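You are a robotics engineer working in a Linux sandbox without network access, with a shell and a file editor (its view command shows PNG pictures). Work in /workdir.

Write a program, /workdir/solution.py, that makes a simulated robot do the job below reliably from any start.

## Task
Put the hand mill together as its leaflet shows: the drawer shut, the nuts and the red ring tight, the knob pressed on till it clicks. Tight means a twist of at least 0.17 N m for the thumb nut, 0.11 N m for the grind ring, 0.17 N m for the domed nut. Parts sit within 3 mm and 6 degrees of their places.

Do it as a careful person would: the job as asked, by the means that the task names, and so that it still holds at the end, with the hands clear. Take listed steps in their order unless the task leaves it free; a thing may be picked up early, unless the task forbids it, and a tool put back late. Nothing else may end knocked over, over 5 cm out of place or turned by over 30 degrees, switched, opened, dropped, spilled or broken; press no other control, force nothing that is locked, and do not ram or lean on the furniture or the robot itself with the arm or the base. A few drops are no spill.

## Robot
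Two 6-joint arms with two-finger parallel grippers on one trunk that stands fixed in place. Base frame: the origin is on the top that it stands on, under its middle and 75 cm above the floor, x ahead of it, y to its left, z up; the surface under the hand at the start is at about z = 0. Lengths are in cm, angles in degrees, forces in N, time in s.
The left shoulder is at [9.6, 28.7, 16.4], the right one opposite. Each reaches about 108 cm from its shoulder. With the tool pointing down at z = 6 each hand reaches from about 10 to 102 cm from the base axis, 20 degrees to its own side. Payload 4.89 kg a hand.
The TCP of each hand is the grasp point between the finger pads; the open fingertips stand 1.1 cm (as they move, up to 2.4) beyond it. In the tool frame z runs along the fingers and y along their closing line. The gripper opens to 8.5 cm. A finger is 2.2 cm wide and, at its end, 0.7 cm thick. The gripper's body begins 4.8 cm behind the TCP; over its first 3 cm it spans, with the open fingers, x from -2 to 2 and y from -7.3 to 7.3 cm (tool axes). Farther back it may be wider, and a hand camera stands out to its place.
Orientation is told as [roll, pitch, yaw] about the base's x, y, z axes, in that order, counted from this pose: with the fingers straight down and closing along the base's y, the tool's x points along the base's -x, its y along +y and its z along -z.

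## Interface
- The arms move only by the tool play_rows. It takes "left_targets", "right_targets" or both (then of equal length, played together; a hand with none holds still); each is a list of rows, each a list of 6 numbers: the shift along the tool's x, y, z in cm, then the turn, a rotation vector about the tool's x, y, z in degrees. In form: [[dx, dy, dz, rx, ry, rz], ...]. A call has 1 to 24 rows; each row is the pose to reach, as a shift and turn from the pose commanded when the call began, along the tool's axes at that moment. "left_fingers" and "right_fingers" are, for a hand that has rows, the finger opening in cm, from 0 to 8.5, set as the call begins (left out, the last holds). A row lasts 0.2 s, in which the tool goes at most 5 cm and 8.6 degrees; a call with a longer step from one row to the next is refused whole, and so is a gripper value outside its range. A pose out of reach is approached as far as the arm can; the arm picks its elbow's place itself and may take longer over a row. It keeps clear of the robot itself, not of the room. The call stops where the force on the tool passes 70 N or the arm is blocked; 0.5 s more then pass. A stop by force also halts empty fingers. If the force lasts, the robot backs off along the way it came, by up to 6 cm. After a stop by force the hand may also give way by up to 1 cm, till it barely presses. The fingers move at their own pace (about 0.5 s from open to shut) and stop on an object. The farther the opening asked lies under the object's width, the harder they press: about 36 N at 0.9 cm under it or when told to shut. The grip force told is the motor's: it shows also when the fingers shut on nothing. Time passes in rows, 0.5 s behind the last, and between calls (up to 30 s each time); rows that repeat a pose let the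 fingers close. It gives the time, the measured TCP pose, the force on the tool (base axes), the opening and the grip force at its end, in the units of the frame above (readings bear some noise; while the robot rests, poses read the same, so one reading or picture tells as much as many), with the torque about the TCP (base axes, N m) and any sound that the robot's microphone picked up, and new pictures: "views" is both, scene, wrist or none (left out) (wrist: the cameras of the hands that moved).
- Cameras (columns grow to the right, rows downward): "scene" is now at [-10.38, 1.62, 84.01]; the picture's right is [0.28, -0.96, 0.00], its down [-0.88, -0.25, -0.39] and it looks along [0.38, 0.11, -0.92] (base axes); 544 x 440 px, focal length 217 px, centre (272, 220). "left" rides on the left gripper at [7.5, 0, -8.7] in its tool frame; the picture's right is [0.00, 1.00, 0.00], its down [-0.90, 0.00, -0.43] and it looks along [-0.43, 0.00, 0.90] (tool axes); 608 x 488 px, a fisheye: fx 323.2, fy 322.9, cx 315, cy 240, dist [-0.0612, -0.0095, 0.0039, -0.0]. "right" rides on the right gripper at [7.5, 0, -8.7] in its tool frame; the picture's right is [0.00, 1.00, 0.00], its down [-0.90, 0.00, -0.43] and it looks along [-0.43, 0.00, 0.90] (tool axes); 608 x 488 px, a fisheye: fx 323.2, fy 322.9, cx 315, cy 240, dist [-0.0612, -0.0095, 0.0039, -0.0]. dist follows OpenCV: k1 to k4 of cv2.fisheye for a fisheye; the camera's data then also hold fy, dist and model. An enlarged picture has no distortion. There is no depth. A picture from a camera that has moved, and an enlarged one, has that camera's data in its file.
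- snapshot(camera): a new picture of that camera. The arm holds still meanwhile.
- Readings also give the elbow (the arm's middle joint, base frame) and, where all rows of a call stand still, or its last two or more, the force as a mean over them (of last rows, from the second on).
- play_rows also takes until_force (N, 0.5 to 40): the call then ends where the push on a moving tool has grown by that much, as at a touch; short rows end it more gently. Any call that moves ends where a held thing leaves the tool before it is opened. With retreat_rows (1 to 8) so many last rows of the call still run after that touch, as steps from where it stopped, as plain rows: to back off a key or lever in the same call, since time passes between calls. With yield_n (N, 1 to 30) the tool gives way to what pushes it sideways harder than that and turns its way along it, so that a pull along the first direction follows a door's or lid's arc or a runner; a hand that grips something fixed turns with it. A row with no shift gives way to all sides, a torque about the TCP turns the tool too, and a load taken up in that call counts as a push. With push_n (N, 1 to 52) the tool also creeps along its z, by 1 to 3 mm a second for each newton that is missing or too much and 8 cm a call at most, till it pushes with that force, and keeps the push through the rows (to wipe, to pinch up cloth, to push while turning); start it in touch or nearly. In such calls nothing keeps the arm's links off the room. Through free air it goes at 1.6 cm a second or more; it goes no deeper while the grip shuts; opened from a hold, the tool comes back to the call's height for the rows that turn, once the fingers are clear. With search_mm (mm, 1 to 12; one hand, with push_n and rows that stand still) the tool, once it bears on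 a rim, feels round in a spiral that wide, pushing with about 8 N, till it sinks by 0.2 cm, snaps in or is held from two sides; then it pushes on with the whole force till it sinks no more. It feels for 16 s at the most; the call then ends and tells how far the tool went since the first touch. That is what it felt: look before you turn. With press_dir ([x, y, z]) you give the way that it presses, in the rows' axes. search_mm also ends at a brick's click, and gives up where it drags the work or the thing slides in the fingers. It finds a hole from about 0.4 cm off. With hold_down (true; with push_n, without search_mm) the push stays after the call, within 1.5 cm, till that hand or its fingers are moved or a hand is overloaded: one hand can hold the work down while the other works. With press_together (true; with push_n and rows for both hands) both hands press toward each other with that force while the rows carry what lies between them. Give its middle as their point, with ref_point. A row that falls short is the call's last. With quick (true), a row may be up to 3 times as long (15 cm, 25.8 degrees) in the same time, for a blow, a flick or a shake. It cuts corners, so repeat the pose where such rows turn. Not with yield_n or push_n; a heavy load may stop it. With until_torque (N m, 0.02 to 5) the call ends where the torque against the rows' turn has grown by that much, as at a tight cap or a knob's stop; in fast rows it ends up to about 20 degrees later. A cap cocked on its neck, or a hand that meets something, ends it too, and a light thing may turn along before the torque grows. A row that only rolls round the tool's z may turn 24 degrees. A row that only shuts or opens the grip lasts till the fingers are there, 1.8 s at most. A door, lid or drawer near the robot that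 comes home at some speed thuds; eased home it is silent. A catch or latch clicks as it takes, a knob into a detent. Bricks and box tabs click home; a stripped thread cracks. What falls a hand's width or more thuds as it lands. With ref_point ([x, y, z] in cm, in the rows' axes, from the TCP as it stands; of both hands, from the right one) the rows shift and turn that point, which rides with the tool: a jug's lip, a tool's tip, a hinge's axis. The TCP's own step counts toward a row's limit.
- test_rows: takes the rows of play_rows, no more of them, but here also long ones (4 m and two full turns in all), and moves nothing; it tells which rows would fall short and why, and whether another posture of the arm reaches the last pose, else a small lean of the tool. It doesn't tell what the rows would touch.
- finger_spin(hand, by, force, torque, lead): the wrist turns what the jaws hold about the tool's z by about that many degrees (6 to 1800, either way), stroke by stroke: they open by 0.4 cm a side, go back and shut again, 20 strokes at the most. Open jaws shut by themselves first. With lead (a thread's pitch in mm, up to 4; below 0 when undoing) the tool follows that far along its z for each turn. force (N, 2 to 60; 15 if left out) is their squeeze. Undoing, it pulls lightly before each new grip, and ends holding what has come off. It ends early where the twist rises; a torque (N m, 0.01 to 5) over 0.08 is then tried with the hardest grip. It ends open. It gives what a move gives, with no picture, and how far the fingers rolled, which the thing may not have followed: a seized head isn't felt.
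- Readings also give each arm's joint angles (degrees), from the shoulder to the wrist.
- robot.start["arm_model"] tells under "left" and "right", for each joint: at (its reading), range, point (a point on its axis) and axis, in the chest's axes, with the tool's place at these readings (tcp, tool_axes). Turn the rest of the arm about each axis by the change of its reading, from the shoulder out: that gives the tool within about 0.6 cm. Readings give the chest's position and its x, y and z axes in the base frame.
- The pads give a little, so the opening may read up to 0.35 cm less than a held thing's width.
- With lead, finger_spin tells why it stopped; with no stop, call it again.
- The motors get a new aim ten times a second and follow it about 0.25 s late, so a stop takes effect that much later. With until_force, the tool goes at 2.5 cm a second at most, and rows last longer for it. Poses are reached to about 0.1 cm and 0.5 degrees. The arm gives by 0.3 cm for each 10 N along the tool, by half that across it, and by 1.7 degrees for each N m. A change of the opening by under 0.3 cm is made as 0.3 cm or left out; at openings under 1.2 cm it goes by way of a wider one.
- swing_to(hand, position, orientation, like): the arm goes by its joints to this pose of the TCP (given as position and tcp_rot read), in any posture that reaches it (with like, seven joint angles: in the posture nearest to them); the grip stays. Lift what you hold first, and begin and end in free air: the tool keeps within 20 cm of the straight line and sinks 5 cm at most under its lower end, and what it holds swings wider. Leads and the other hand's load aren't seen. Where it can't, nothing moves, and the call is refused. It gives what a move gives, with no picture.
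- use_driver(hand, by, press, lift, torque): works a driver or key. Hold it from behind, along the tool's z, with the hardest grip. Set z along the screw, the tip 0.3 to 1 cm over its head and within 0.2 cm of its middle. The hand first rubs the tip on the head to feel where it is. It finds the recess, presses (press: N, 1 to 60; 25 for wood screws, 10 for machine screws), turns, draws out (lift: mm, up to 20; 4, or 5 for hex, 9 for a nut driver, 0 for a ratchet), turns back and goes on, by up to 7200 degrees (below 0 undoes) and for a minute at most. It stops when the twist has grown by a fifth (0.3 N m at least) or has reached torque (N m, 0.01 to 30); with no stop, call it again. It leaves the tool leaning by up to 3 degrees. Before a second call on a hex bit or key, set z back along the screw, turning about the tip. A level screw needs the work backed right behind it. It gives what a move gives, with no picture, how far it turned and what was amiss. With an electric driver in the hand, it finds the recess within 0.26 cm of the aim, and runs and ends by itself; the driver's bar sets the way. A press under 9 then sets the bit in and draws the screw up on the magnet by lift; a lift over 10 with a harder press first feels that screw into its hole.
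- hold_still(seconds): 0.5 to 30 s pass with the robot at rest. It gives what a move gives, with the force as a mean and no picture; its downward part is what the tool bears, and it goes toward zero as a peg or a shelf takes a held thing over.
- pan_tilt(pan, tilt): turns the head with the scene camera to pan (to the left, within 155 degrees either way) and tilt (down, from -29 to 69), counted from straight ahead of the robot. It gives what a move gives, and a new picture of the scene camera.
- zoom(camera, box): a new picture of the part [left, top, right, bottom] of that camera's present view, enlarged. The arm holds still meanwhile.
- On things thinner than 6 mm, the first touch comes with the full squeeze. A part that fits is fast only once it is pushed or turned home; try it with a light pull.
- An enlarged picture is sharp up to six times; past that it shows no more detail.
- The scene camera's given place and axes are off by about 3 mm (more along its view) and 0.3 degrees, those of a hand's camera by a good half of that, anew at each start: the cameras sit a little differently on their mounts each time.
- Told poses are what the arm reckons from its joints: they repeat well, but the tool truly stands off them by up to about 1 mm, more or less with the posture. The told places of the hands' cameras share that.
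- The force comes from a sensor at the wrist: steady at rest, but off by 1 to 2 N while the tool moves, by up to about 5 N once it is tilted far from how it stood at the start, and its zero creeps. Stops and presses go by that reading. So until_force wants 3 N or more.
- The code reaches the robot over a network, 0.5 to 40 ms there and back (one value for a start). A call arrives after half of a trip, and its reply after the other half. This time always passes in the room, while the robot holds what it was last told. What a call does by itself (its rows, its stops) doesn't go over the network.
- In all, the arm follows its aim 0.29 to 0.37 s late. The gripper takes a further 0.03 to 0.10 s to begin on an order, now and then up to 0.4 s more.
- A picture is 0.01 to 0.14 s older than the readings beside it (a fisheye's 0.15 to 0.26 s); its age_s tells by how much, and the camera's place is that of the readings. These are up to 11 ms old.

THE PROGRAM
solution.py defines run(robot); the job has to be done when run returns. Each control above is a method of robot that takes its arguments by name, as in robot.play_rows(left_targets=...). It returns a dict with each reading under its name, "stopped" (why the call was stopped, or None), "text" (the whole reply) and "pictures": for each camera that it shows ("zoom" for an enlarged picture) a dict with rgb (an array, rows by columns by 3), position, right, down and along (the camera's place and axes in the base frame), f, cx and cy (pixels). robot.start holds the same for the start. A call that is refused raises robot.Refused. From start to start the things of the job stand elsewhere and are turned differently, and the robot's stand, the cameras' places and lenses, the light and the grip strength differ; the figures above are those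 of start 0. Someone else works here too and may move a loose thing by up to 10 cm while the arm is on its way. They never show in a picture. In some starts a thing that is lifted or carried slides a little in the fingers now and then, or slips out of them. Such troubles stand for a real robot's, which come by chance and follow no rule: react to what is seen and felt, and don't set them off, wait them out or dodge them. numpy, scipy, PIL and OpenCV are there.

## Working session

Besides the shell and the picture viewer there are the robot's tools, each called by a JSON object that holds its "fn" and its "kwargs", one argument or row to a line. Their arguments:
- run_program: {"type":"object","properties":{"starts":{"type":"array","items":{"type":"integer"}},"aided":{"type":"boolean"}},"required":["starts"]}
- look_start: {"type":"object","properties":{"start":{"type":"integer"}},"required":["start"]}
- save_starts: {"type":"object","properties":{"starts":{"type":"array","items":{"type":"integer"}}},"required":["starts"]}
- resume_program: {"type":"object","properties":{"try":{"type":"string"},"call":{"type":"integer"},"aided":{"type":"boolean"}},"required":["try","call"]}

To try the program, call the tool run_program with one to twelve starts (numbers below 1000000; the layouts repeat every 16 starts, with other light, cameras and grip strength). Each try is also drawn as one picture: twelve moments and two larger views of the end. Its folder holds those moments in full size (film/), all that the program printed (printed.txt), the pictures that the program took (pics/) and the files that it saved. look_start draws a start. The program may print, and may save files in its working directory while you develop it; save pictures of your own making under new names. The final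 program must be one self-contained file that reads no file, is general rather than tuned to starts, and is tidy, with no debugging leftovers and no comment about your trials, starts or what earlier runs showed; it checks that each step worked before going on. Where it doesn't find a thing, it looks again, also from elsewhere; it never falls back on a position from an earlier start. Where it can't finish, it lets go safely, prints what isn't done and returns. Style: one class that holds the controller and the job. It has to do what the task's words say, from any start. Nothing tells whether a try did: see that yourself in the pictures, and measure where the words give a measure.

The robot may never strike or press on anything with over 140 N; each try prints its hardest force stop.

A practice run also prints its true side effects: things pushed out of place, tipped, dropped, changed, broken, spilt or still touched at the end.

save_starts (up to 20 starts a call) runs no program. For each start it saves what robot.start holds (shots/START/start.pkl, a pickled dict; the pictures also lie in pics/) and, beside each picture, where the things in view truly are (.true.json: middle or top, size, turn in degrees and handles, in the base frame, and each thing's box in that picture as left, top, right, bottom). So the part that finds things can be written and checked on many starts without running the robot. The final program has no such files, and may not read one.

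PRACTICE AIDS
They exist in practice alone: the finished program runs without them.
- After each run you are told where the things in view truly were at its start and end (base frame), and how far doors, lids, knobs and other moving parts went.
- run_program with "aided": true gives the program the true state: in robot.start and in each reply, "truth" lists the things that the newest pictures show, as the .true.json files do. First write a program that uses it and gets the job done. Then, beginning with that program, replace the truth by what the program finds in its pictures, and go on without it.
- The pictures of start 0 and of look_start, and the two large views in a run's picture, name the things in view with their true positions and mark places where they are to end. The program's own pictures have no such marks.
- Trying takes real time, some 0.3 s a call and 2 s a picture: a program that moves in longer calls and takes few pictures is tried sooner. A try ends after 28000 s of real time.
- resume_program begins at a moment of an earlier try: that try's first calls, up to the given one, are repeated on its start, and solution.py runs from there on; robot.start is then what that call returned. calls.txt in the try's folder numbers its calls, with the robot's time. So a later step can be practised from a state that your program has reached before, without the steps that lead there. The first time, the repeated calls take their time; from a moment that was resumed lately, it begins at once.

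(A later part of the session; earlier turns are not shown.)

{"fn": "resume_program", "kwargs": {
  "try": "014_start0",
  "call": 73,
  "aided": true
}}

```text
start 0: the program crashed; ended at 269 s after 63 calls; force stops 0; side effects: mill ring is still touched; picture: runs/015_start0/film.png
truly, at the start (base frame, cm): mill case middle [32.0, 9.6, 6.9], turned -90.0 degrees; grounds drawer middle [14.9, 19.7, 1.9], turned 104.0 degrees; mill spindle middle [40.3, -19.5, 6.8], turned -90.0 degrees; cone burr middle [47.2, 18.5, 0.9], turned -140.0 degrees; ring burr middle [37.9, 22.3, 0.9], turned 6.0 degrees; bean hopper middle [17.6, 33.6, 2.1], turned 178.0 degrees; bearing bridge middle [30.9, 36.1, 0.9], turned 14.0 degrees; mill spring middle [33.9, -5.8, 2.0], turned 103.0 degrees; mill crank middle [46.4, -14.7, 1.1], turned 82.0 degrees; thumb nut middle [43.5, 3.4, 0.7], turned 156.0 degrees; grind ring middle [21.1, -12.1, 0.7], turned -67.0 degrees; domed nut middle [51.6, -1.8, 0.9], turned 15.0 degrees; crank knob middle [28.8, -26.1, 1.5], turned 108.0 degrees; dispenser tap leaflet middle [64.2, -50.0, 13.3], turned -90.0 degrees; hand mill leaflet middle [64.2, 13.0, 13.3], turned -90.0 degrees; pizza box lid flap middle [38.5, 58.5, 0.2], turned to 0.0 degrees (shut 90.0, open 0.0)
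truly, at the end (base frame, cm): mill case middle [32.7, 9.6, 6.9], turned -90.0 degrees; grounds drawer middle [31.5, 9.5, 2.9], turned -90.0 degrees; mill spindle middle [32.7, 9.5, 11.8], turned -60.0 degrees; cone burr middle [32.7, 9.5, 7.5], turned -166.0 degrees; ring burr middle [32.7, 22.6, 5.8], turned -4.0 degrees; bean hopper middle [17.6, 33.6, 2.1], turned 178.0 degrees; bearing bridge middle [30.9, 36.1, 0.9], turned 14.0 degrees; mill spring middle [33.9, -5.8, 2.0], turned 103.0 degrees; spring collar middle [12.6, -14.9, 0.4], turned -154.0 degrees; mill crank middle [46.4, -14.7, 1.1], turned 82.0 degrees; thumb nut middle [43.5, 3.4, 0.7], turned 156.0 degrees; thumb nut middle [22.7, 0.6, 0.7], turned 12.0 degrees; grind ring middle [21.1, -12.1, 0.7], turned -67.0 degrees; domed nut middle [51.6, -1.8, 0.9], turned 15.0 degrees; crank knob middle [28.8, -26.1, 1.5], turned 108.0 degrees; hand mill leaflet middle [65.4, 12.9, 13.3], turned -90.0 degrees
truly, parts that move: pizza box lid flap turns from 90 (shut) to 0 (open) degrees: 0 at the start, 0 to 0 on the way, 0 at the end
[0.1, 29.9, 24.9] F [-0.7, 0.3, -0.3] T [-0.01, -0.15, -0.01] o 2.72 35.9
#112 218s/39 mill case [32.67 9.61 0.13 y-89.9 t0.1] share 0.67 moved [-0.05 -0.03  0.05] [-0.01  0.02  0.08]
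#112 218s/40 tip spindle [32.67 9.61 5.45 y-29.9 t0.1] share 0.70 moved [-0.  0.  0.] [-0.05  0.12 -0.  ]
#113 218s/40 in hand cone [41.82 9.67 20.40 y0.3 t0.4] share 0.60 moved [ 0.02 -0.   -0.02] [-0.   -0.12 -0.  ]
#119 236s/49 lowered cone -0.42 z=6.81 [33.37, 9.6, 9.54] [-0.3, 30.5, 0.0] F [-0.9, 0.9, 0.0] T [-0.1, -0.19, 0.07] o 2.72 36.1
     truth case [32.7, 9.6, 6.9] -90.0 0 [0.0, 13.7]
     truth spindle [32.7, 9.5, 11.8] -60.0 0 [5.4, 18.2]
     truth cone [32.7, 9.5, 7.5] -166.0 0 [6.6, 8.4]
#123 242s/52 SAVED cone
#127 249s/55 inspect burr [37.86 22.31 0.08 y6.0 t0.0] share 0.72 moved [-0.04  0.01  0.08] [ 0.02 -0.04  0.  ]
#127 249s/60 plan burr left lean 30 cost 1.525 [38.49 22.38 3.10 y-174.0 t150.0] [33.31 9.60 9.93 y-179.9 t150.0]
#129 258s/63 last look burr [37.88 22.32 0.01 y6.0 t0.0] share 0.81 moved [0.02 0.01 0.01] [-0. -0.  0.]
#135 266s/66 in hand burr [38.06 22.37 3.32 y5.8 t0.4] share 0.86 moved [-0.01 -0.01 -0.09] [-0.03 -0.22  0.  ]
#135 266s/66 held [38.65, 22.41, 6.46] [0.1, 29.8, 5.8] F [-0.3, 0.5, -1.3] T [-0.05, -0.08, 0.01] o 4.2 35.7
  STOP 136 play_rows stopped in row 8 (left hand): the arm was blocked (hand on something outside); the commanded pose is now the measured one
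Traceback (most recent call last):
  File "solution.py", line 1010, in run
    h, goal = fetch(b, name, frame(z * Z + (name == "cone") * .5 * Z), entry)
              ~~~~~^^^^^^^^^^^^^^^^^^^^^^^^^^^^^^^^^^^^^^^^^^^^^^^^^^^^^^^^^^
  File "solution.py", line 997, in fetch
    b.find_mill(h, shifted(plan.put, (entry - seat[2, 3] + 2) * Z), carry(C, (*seat[:2, 3], entry))); b.check_hold(h)
    ~~~~~~~~~~~^^^^^^^^^^^^^^^^^^^^^^^^^^^^^^^^^^^^^^^^^^^^^^^^^^^^^^^^^^^^^^^^^^^^^^^^^^^^^^^^^^^^^
  File "solution.py", line 888, in find_mill
    self.travel(hand, best)
    ~~~~~~~~~~~^^^^^^^^^^^^
  File "solution.py", line 575, in travel
    raise RuntimeError(f"the {hand} hand did not arrive: {stopped}")
RuntimeError: the left hand did not arrive: stopped in row 8 (left hand): the arm was blocked (hand on something outside); the commanded pose is now the measured one
```

```bash
cd /workdir && cut -c1-200 runs/015_start0/printed.txt | head -70
```

```text
#78 164s/12 inspect spindle [40.38 -19.46 0.44 y-90.0 t0.0] share 0.73 moved [0.08 0.04 0.04] [ 0.03 -0.02 -0.  ]
#78 164s/13 plan spindle right lean 0 cost 0.0 [40.38 -19.46 10.91 y120.0 t180.0] [32.78 9.59 15.96 y149.9 t179.9]
#80 167s/14 last look spindle [40.40 -19.47 0.40 y-90.0 t0.0] share 0.65 moved [ 0.02 -0.    0.  ] [ 0.04  0.01 -0.  ]
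#86 175s/18 in hand spindle [40.37 -19.49 6.90 y-59.9 t0.3] share 0.69 moved [ 0.09 -0.02  0.  ] [ 0.03  0.2  -0.  ]
#86 175s/18 held [40.4, -19.48, 17.36] [-0.2, -0.1, -60.0] F [0.1, 0.4, -1.1] T [-0.08, 0.02, -0.01] o 1.01 35.7
#88 178s/20 mill case [32.72 9.64 0.07 y-90.0 t0.1] share 0.84 moved [-0.06  0.04  0.02] [0.   0.01 0.14]
#89 178s/21 in hand spindle [35.36 8.11 11.64 y-30.1 t0.3] share 0.69 moved [-0.    0.   -0.01] [-0.02 -0.06  0.  ]
#93 184s/23 lowered spindle -0.03 z=5.44 [32.82, 9.61, 15.91] [0.1, 0.1, -30.2] F [0.6, -0.6, -0.1] T [0.07, 0.1, 0.0] o 1.01 35.8
     truth case [32.7, 9.6, 6.9] -90.0 0 [0.0, 13.7]
     truth spindle [32.7, 9.6, 11.8] -60.0 0 [5.4, 18.2]
#97 190s/26 SAVED spindle
#102 203s/31 inspect cone [47.13 18.54 0.10 y-140.0 t0.0] share 0.67 moved [-0.07  0.04  0.1 ] [ 0.03  0.   -0.  ]
#102 203s/32 plan cone left lean 30 cost 1.525 [47.79 18.84 2.80 y-155.0 t150.0] [33.44 9.63 9.97 y-180.0 t150.0]
#104 208s/34 last look cone [47.18 18.56 0.00 y-140.0 t0.0] share 0.69 moved [0.04 0.03 0.  ] [ 0. -0. -0.]
#110 216s/38 in hand cone [47.21 18.59 6.54 y24.9 t0.4] share 0.61 moved [-0.04 -0.01 -0.03] [-0.01 -0.43 -0.  ]
#110 216s/38 held [47.83, 18.87, 9.29] [0.1, 29.9, 24.9] F [-0.7, 0.3, -0.3] T [-0.01, -0.15, -0.01] o 2.72 35.9
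#112 218s/39 mill case [32.67 9.61 0.13 y-89.9 t0.1] share 0.67 moved [-0.05 -0.03  0.05] [-0.01  0.02  0.08]
#112 218s/40 tip spindle [32.67 9.61 5.45 y-29.9 t0.1] share 0.70 moved [-0.  0.  0.] [-0.05  0.12 -0.  ]
#113 218s/40 in hand cone [41.82 9.67 20.40 y0.3 t0.4] share 0.60 moved [ 0.02 -0.   -0.02] [-0.   -0.12 -0.  ]
#119 236s/49 lowered cone -0.42 z=6.81 [33.37, 9.6, 9.54] [-0.3, 30.5, 0.0] F [-0.9, 0.9, 0.0] T [-0.1, -0.19, 0.07] o 2.72 36.1
     truth case [32.7, 9.6, 6.9] -90.0 0 [0.0, 13.7]
     truth spindle [32.7, 9.5, 11.8] -60.0 0 [5.4, 18.2]
     truth cone [32.7, 9.5, 7.5] -166.0 0 [6.6, 8.4]
#123 242s/52 SAVED cone
#127 249s/55 inspect burr [37.86 22.31 0.08 y6.0 t0.0] share 0.72 moved [-0.04  0.01  0.08] [ 0.02 -0.04  0.  ]
#127 249s/60 plan burr left lean 30 cost 1.525 [38.49 22.38 3.10 y-174.0 t150.0] [33.31 9.60 9.93 y-179.9 t150.0]
#129 258s/63 last look burr [37.88 22.32 0.01 y6.0 t0.0] share 0.81 moved [0.02 0.01 0.01] [-0. -0.  0.]
#135 266s/66 in hand burr [38.06 22.37 3.32 y5.8 t0.4] share 0.86 moved [-0.01 -0.01 -0.09] [-0.03 -0.22  0.  ]
#135 266s/66 held [38.65, 22.41, 6.46] [0.1, 29.8, 5.8] F [-0.3, 0.5, -1.3] T [-0.05, -0.08, 0.01] o 4.2 35.7
  STOP 136 play_rows stopped in row 8 (left hand): the arm was blocked (hand on something outside); the commanded pose is now the measured one
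Traceback (most recent call last):
  File "solution.py", line 1010, in run
    h, goal = fetch(b, name, frame(z * Z + (name == "cone") * .5 * Z), entry)
              ~~~~~^^^^^^^^^^^^^^^^^^^^^^^^^^^^^^^^^^^^^^^^^^^^^^^^^^^^^^^^^^
  File "solution.py", line 997, in fetch
    b.find_mill(h, shifted(plan.put, (entry - seat[2, 3] + 2) * Z), carry(C, (*seat[:2, 3], entry))); b.check_hold(h)
    ~~~~~~~~~~~^^^^^^^^^^^^^^^^^^^^^^^^^^^^^^^^^^^^^^^^^^^^^^^^^^^^^^^^^^^^^^^^^^^^^^^^^^^^^^^^^^^^^
  File "solution.py", line 888, in find_mill
    self.travel(hand, best)
    ~~~~~~~~~~~^^^^^^^^^^^^
  File "solution.py", line 575, in travel
    raise RuntimeError(f"the {hand} hand did not arrive: {stopped}")
RuntimeError: the left hand did not arrive: stopped in row 8 (left hand): the arm was blocked (hand on something outside); the commanded pose is now the measured one
```

```bash
cd /workdir; ls; ls src dev runs; wc -l src/*.py dev/*.py
```

```text
dev
pics
runs
shots
solution.py
src
start0
dev:
__pycache__
build.sh
common.py
dbg.py
dims.py
e1.py
e2.py
e3.py
exp.py
lib.py
mount0.pkl
off.py
sheet.py
t0.py
t1.py
t2.py
t3.py
t4.py
t5.py
t6.py
t7.py
tail.py
vis0.py

runs:
002_start0
003_start0
003_start1
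003_start2
003_start3
003_start4
003_start5
003_start6
003_start7
004_start10
004_start11
004_start12
004_start13
004_start14
004_start15
004_start8
004_start9
005_start0
006_start0
007_start0
008_start0
009_start0
010_start0
011_start0
012_start0
013_start0
014_start0
015_start0

src:
00_head.py
03_arm.py
05_things.py
10_robot.py
20_fit.py
40_grip.py
50_mount.py
  235 src/00_head.py
  116 src/03_arm.py
   91 src/05_things.py
  143 src/10_robot.py
  198 src/20_fit.py
   85 src/40_grip.py
   46 src/50_mount.py
   22 dev/common.py
    7 dev/dbg.py
   33 dev/dims.py
   29 dev/e1.py
   17 dev/e2.py
   29 dev/e3.py
   23 dev/exp.py
   71 dev/lib.py
   12 dev/off.py
   28 dev/sheet.py
   48 dev/t0.py
   25 dev/t1.py
   47 dev/t2.py
   21 dev/t3.py
    5 dev/t4.py
   11 dev/t5.py
   19 dev/t6.py
   29 dev/t7.py
   70 dev/tail.py
   88 dev/vis0.py
 1548 total
```

```bash
cd /workdir; cat src/00_head.py src/03_arm.py
```

```text
"""Assembles the hand mill: drawer, spindle, burrs, hopper, bridge, nuts, ring, spring, collar, crank, knob.

Every thing is modelled as a few convex solids. The same solids are matched to the edges in the
pictures, tell what hides what, and keep the arms clear. Lengths are in cm, angles in degrees.
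"""
import functools
import itertools
from types import SimpleNamespace as Record

import cv2
import numpy as np
from scipy.spatial import ConvexHull, cKDTree
from scipy.spatial.transform import Rotation

X, Y, Z = np.eye(3)
HANDS = ("left", "right")


# ------------------------------------------------------------------ poses and cameras
def unit(v):
    v = np.asarray(v, float)
    return v / (np.linalg.norm(v, axis=-1, keepdims=True) + 1e-12)


def dot(a, b):
    return (a * b).sum(-1)


def frame(place=(0, 0, 0), turn=(0, 0, 0)):
    """A 4 x 4 pose from a place and a rotation vector or matrix."""
    pose = np.eye(4)
    pose[:3, 3] = place
    pose[:3, :3] = turn if np.ndim(turn) == 2 else Rotation.from_rotvec(turn, degrees=True).as_matrix()
    return pose


def inverse(pose):
    return frame(-pose[:3, 3] @ pose[:3, :3], pose[:3, :3].T)


def carry(pose, points):
    return np.asarray(points, float) @ pose[:3, :3].T + pose[:3, 3]


def shifted(pose, by):
    return frame(by) @ pose


def turned(pose, turn, about):
    return frame(about, turn) @ frame(-np.asarray(about, float)) @ pose


def turn_of(pose):
    return Rotation.from_matrix(pose[:3, :3]).as_rotvec(degrees=True)


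def between(start, end, share):
    step = inverse(start) @ end
    return start @ frame(share * step[:3, 3], share * turn_of(step))


def gap(one, two):
    """How far two poses are apart, in cm and in degrees."""
    step = inverse(one) @ two
    return np.linalg.norm(step[:3, 3]), np.linalg.norm(turn_of(step))


def line(start, end, step=4.0, turn=7.0):
    count = int(np.divide(gap(start, end), (step, turn)).max()) + 1
    return np.array([between(start, end, (k + 1) / count) for k in range(count)])


def yaw_of(pose):
    return np.degrees(np.arctan2(pose[1, 0], pose[0, 0]))


def flat(pose, height=0.0):
    """The pose set level at this height."""
    return frame((*pose[:2, 3], height), yaw_of(pose) * Z)


def angle(a, b):
    return np.degrees(np.arccos(np.clip(dot(unit(a), unit(b)), -1, 1)))


def wrap(degrees, period=360):
    return (degrees + period / 2) % period - period / 2


def heading(degrees):
    a = np.radians(degrees)
    return np.stack([np.cos(a), np.sin(a), np.zeros_like(a)], -1)


def hand_pose(place, yaw, lean=0.0):
    """The tool pointing down, its camera behind it as seen along yaw, leant about the closing line."""
    return frame(place, yaw * Z) @ frame(turn=(180 + lean) * Y)


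def project(view, points):
    q = (points - view.pose[:3, 3]) @ view.pose[:3, :3]
    if view.dist is None:
        gain = 1 / np.maximum(q[..., 2], 1e-3)
    else:
        r = np.hypot(q[..., 0], q[..., 1]) + 1e-9
        t = np.arctan2(r, q[..., 2])
        gain = t * np.polyval([*view.dist[::-1], 1], np.minimum(t, 1.3) ** 2) / r
    return view.centre + view.f * q[..., :2] * gain[..., None]


def sight(view, pixels):
    """Unit rays through these pixels."""
    xy = (np.asarray(pixels, float) - view.centre) / view.f
    r = np.linalg.norm(xy, axis=-1, keepdims=True) + 1e-9
    t = np.arctan(r)
    for _ in range(0 if view.dist is None else 8):
        t = r / np.polyval([*view.dist[::-1], 1], np.minimum(t, 1.3) ** 2)
    return np.concatenate([xy / r * np.sin(t), np.cos(t)], -1) @ view.pose[:3, :3].T


def at_height(view, pixels, z):
    rays, eye = sight(view, pixels), view.pose[:3, 3]
    return eye + rays * ((z - eye[2]) / np.minimum(rays[..., 2:], -1e-3))


def sample(image, pixels):
    pixels = np.asarray(pixels - 0.5, np.float32)
    return cv2.remap(image, pixels[..., 0], pixels[..., 1], cv2.INTER_LINEAR, borderMode=cv2.BORDER_REPLICATE)


def ramp(value, low, high):
    return np.clip((value - low) / (high - low), 0, 1)


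# ------------------------------------------------------------------ solids
def solid(paint, corners, edges, skin, cloud, pose=np.eye(4)):
    """Edge rows: point, step along the edge, normals of both faces, sharp. Skin rows: point, normal, area.
    The cloud covers the surface densely."""
    def posed(rows):
        rows = np.array(rows, float)
        vectors = rows[:, :-1].reshape(len(rows), -1, 3) @ pose[:3, :3].T
        vectors[:, 0] += pose[:3, 3]
        return np.column_stack([vectors.reshape(len(rows), -1), rows[:, -1]])
    corners = carry(pose, corners)
    planes = np.unique(ConvexHull(corners).equations.round(6), axis=0)
    return Record(paint=paint, corners=corners, planes=planes, edges=posed(edges), skin=posed(skin),
                  cloud=carry(pose, cloud))


def spread(low, high, step):
    count = max(1, int(abs(high - low) / step + 0.7))
    return low + (np.arange(count) + 0.5) / count * (high - low), (high - low) / count


def lathe(paint, profile, bores=(0, 0), at=(0, 0, 0), turn=(0, 0, 0)):
    """A convex turned solid. profile: (z, radius) upward; bores: the hole's radius below and above."""
    count = 48
    out, mid = heading(np.arange(count) * 360 / count), heading((np.arange(count) + 0.5) * 360 / count)
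    along = np.cross(Z, out) * 2 * np.pi / count
    slopes = [-Z[[0, 2]]] + [unit([b[0] - a[0], a[1] - b[1]]) for a, b in itertools.pairwise(profile)] + [Z[[0, 2]]]
    edges, skin = [], []

    def rows(*columns):
        return list(np.column_stack([np.broadcast_to(c, (count, np.shape(c)[-1])) for c in columns]))
    for (z, r), (a, b) in zip(profile, itertools.pairwise(slopes)):
        edges += rows(out * r + z * Z, along * r, out * a[0] + a[1] * Z, out * b[0] + b[1] * Z, [a @ b < 0.85])
    for ((z0, r0), (z1, r1)), n in zip(itertools.pairwise(profile), slopes[1:]):
        parts, step = spread(0, 1, 0.2 / np.hypot(z1 - z0, r1 - r0))
        for s in parts:
            r, z = r0 + s * (r1 - r0), z0 + s * (z1 - z0)
            rise = (out * (r1 - r0) + (z1 - z0) * Z) * step
            edges += rows(out * r + z * Z, rise, mid * n[0] + n[1] * Z, np.roll(mid, 1, 0) * n[0] + n[1] * Z, [0])
            skin += rows(out * r + z * Z, out * n[0] + n[1] * Z, [np.linalg.norm(rise[0]) * r * np.pi / 6])[::4]
    for (z, r), bore, n in zip((profile[0], profile[-1]), bores, (-Z, Z)):
        if bore:
            edges += rows(out * bore + z * Z, along * bore, n, n, [1])
        radii, step = spread(bore, r, 0.35)
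        for radius in radii:
            skin += rows(out * radius + z * Z, n, [step * radius * np.pi / 6])[::4]
    corners = np.vstack([out[::3] * r + z * Z for z, r in profile])
    return solid(paint, corners, edges, skin, [row[:3] for row in edges + skin], frame(at, turn))


def block(paint, xs, ys, zs, holes=()):
    """A box; holes: (x, y, radius) of bores along z."""
    spans, axes = np.array([xs, ys, zs], float), np.eye(3)
    step = max(0.2, np.ptp(spans, axis=1).max() / 30)
    edges, skin = [], []
    for i, j, k in ((0, 1, 2), (1, 2, 0), (2, 0, 1)):
        places, length = spread(*spans[i], step)
        for a, b in itertools.product((0, 1), repeat=2):
            start = spans[j, a] * axes[j] + spans[k, b] * axes[k]
            edges += [[*(start + s * axes[i]), *(length * axes[i]), *((2 * a - 1) * axes[j]),
                       *((2 * b - 1) * axes[k]), 1] for s in places]
        (us, du), (vs, dv) = spread(*spans[j], 2.5 * step), spread(*spans[k], 2.5 * step)
        for a, u, v in itertools.product((0, 1), us, vs):
            point = spans[i, a] * axes[i] + u * axes[j] + v * axes[k]
            if all(np.hypot(point[0] - x, point[1] - y) > r for x, y, r in holes):
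                skin.append([*point, *((2 * a - 1) * axes[i]), du * dv])
    for (x, y, r), z, out in itertools.product(holes, (0, 1), heading(np.arange(0, 360, 10))):
        edges.append([*(r * out + [x, y, zs[z]]), *(np.cross(Z, out) * r * np.pi / 18), *np.tile((2 * z - 1) * Z, 2), 1])
    grid = np.stack(np.meshgrid(*(np.linspace(a, b, int((b - a) / min(step, 0.3)) + 2) for a, b in spans)), -1)
    cloud = grid[((grid == spans[:, 0]) | (grid == spans[:, 1])).any(-1)]
    for x, y, r in holes:
        cloud = cloud[np.hypot(cloud[:, 0] - x, cloud[:, 1] - y) > r]
    return solid(paint, list(itertools.product(*spans)), edges, skin, cloud)


def shape(*solids):
    corners = np.vstack([s.corners for s in solids])
    middle = (corners.min(0) + corners.max(0)) / 2
    return Record(solids=solids, corners=corners, middle=middle, size=np.linalg.norm(corners - middle, axis=1).max(),
                  planes=np.vstack([s.planes for s in solids]), edges=np.vstack([s.edges for s in solids]),
                  firsts=np.cumsum([0] + [len(s.planes) for s in solids[:-1]]),
                  skin=np.vstack([s.skin for s in solids]), cloud=np.vstack([s.cloud for s in solids]),
                  paints=np.concatenate([[s.paint] * len(s.skin) for s in solids]))


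def distance(form, pose, points):
    """How far the points are outside the shape, at least; below 0 inside it."""
    local = (points - pose[:3, 3]) @ pose[:3, :3]
    return np.maximum.reduceat(local @ form.planes[:, :3].T + form.planes[:, 3], form.firsts, axis=-1).min(-1)


def hidden(form, pose, points, eye, margin=-0.015):
    """Which of the points the shape, grown by the margin, hides from the eye."""
    normals, offsets = form.planes[:, :3] @ pose[:3, :3].T, form.planes[:, 3] - margin
    near = (points - pose[:3, 3]) @ normals.T + offsets
    far = (eye - pose[:3, 3]) @ normals.T + offsets
    crossing = near / (near - far + 1e-12)
    enter = np.where(near > 0, np.where(far < 0, crossing, 2), 0)
    leave = np.where((near <= 0) & (far > 0), crossing, 1)
    return (np.maximum.reduceat(enter, form.firsts, axis=1) < np.minimum.reduceat(leave, form.firsts, axis=1)).any(1)


# ------------------------------------------------------------------ the arms, as balls
# The figures are those of the right arm; the left one is its mirror image.
SHOULDER = np.array([6.0, -42.0, 16.4])
UPPER_ARM, FOREARM, WRIST_SIDE, WRIST_OUT, HAND_LENGTH = 42.5, 39.2, 13.4, 10.0, 24.2
JOINT_RANGE = np.array([[-60, -80, 12, -60, 18, -170], [150, 100, 158, 265, 162, 170]])
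SHOULDER_BALLS, UPPER_BALLS = 14, 22
MIRROR = {"left": np.array([1, -1, 1, 1]), "right": np.ones(4)}
HAND_CAMERA = frame((7.535, 0, -8.705), -25.5 * Y) @ frame(turn=90 * Z)


def joints_for(hand, poses):
    """The joint angles for these tool poses, elbow up; not a number where there are none."""
    poses = np.asarray(poses) * np.outer(MIRROR[hand], MIRROR[hand])
    x, z = poses[..., :3, 0], poses[..., :3, 2]
    wrist = poses[..., :3, 3] - HAND_LENGTH * z - SHOULDER
    with np.errstate(invalid="ignore"):
        pan = np.arctan2(wrist[..., 1], wrist[..., 0]) - np.arcsin(WRIST_SIDE / np.hypot(wrist[..., 0], wrist[..., 1]))
        ahead, side = heading(np.degrees(pan)), heading(np.degrees(pan) + 90)
        out = unit(np.cross(z, side))
        end = wrist - WRIST_OUT * out
        far, high = dot(end, ahead), end[..., 2]
        elbow = np.arccos((far ** 2 + high ** 2 - UPPER_ARM ** 2 - FOREARM ** 2) / (2 * UPPER_ARM * FOREARM))
        lift = np.arctan2(far, high) - np.arctan2(FOREARM * np.sin(elbow), UPPER_ARM + FOREARM * np.cos(elbow))
        bend = (lift + elbow + np.arctan2(out[..., 2], dot(out, ahead)) + 1.3) % (2 * np.pi) - 1.3
        roll = np.arctan2(dot(np.cross(x, out), z), -dot(x, out))
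        joints = np.degrees(np.stack([pan, lift, elbow, bend, np.arccos(dot(z, side)), roll], -1))
    inside = ((joints > JOINT_RANGE[0]) & (joints < JOINT_RANGE[1])).all(-1, keepdims=True)
    return np.where(inside, joints, np.nan)


def arm_at(hand, joints):
    """The tool poses at these joint angles, and the arm's balls (x, y, z, radius)."""
    pan, lift, elbow, bend, nod, roll = np.radians(np.moveaxis(joints, -1, 0))[..., None]
    ahead, side = heading(joints[..., 0]), heading(joints[..., 0] + 90)
    upper, lower, out = (np.sin(a) * ahead + np.cos(a) * Z for a in (lift, lift + elbow, lift + elbow - bend + np.pi / 2))
    z = np.sin(nod) * np.cross(side, out) + np.cos(nod) * side
    x = -np.cos(roll) * out - np.sin(roll) * np.cross(z, out)
    knee = SHOULDER + UPPER_ARM * upper
    end = knee + FOREARM * lower
    wrist = end + WRIST_SIDE * side + WRIST_OUT * out
    poses = np.zeros((*z.shape[:-1], 4, 4))
    poses[..., :3, :], poses[..., 3, 3] = np.stack([x, np.cross(z, x), z, wrist + HAND_LENGTH * z], -1), 1
    limbs = ((SHOULDER + 0 * side, side, 0, 16.5, 6.2), (SHOULDER + 13.8 * side, upper, 3, UPPER_ARM, 5.6),
             (knee, side, 0, 16.5, 6.4), (knee + 0.7 * side, lower, 3, FOREARM, 4.6), (end, side, -2, 13, 4.4),
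             (wrist, out, -12.5, 0, 4.4), (wrist, z, -2.5, 9, 4.2))
    balls = [np.concatenate([start + s * way, np.full_like(pan, radius)], -1) for start, way, low, high, radius in limbs
             for s in np.linspace(low, high, int((high - low) / 3) + 2)]
    return poses * np.outer(MIRROR[hand], MIRROR[hand]), np.stack(balls, -2) * MIRROR[hand]


def looking_at(target, far, yaw, lean):
    """The tool's pose that has the target so far off in the middle of its camera's view."""
    return hand_pose(target, yaw, lean) @ frame(-carry(HAND_CAMERA, far * unit([0, -0.08, 1])))


def fingertip(opening):
    """How far the fingertips stand beyond the TCP at this opening."""
    return np.sqrt(5.714 ** 2 - (opening / 2 - 0.49) ** 2) - 3.2045


def row_of_balls(start, end, radius, xs=(0,)):
    count = int(np.linalg.norm(np.subtract(end, start)) / radius) + 2
    return [[x, y, z, radius] for x in xs for y, z in np.linspace(start, end, count)]


@functools.cache
def gripper_balls(opening):
    pad, tip = opening / 2, fingertip(opening)
    knuckle = np.interp(opening, (0, 4, 8.5), (5.7, 6.3, 6.45)), np.interp(opening, (0, 4, 8.5), (-6.8, -7.9, -9.3))
    half = np.array(
        row_of_balls((pad + 0.35, tip - 0.35), (pad + 0.35, tip - 3.7), 0.35, (-0.75, -0.25, 0.25, 0.75))
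        + row_of_balls((pad + 0.8, tip - 1.3), (pad + 0.8, tip - 4.3), 0.65, (-0.3, 0.3))
        + row_of_balls((pad + 0.8, tip - 4.3), (pad + 2.65, tip - 5.2), 0.7, (-0.7, 0.7))
        + row_of_balls((pad + 2.65, tip - 5.2), knuckle, 0.7, (-0.7, 0.7))
        + row_of_balls((pad + 0.8, tip - 4.5), (1.3, -8), 0.7, (-1.3, 0, 1.3))
        + row_of_balls(knuckle, (3, -8.5), 0.8)
        + row_of_balls((0.6, -6), (2.6, -9), 1.2, (-0.9, 0.9)))
    body = (row_of_balls((0, -11.3), (0, -14), 3.9) + row_of_balls((-0.7, -8.7), (0.7, -8.7), 1.4, (-4.1,))
            + row_of_balls((0, -10.6), (0, -11), 1.9, (-3.8, 4.3, 6.1)) + row_of_balls((0, -9.7), (0, -10.6), 1.9, (8.1,)))
    return np.vstack([half, half * [1, -1, 1, 1], body])


def placed(poses, balls):
    centres = np.einsum("...ij,nj->...ni", poses[..., :3, :3], balls[:, :3]) + poses[..., None, :3, 3]
    return np.concatenate([centres, np.broadcast_to(balls[:, 3:], (*centres.shape[:-1], 1))], -1)


def apart(balls, others):
    """The least gap between two sets of balls, for each posture."""
    steps = balls[..., :, None, :3] - others[..., None, :, :3]
    return (np.sqrt(dot(steps, steps)) - balls[..., :, None, 3] - others[..., None, :, 3]).min((-1, -2))


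def covers(balls, points, eye, margin):
    """For each point and ball: whether the ball, grown by the margin, lies between the point and the eye."""
    rays, centres = points - eye, balls[:, :3] - eye
    lengths = np.linalg.norm(rays, axis=1, keepdims=True)
    along = rays @ centres.T / lengths
    nearest = np.clip(along, 0, lengths)
    return dot(centres, centres) - nearest * (2 * along - nearest) < (balls[:, 3] + margin) ** 2


def behind(balls, points, eye, margin):
    return covers(balls, points, eye, margin).any(1)


def strain(joints):
    """How awkward these postures are."""
    return (((joints - JOINT_RANGE.mean(0)) / np.ptp(JOINT_RANGE, axis=0) * 2) ** 4).sum(-1) * 0.6


OTHER = {"left": "right", "right": "left"}
BASES = np.array([[6, y, z, r] for y in (-42, 42) for z, r in ((2, 7.7), (8, 6.2), (14, 6.2), (19, 6.2))])
MAST = np.array([[x, 0, z, 4.6 if z < 18 else 3.6] for x, z in np.linspace((1, 1), (-13, 81), 21)])
```

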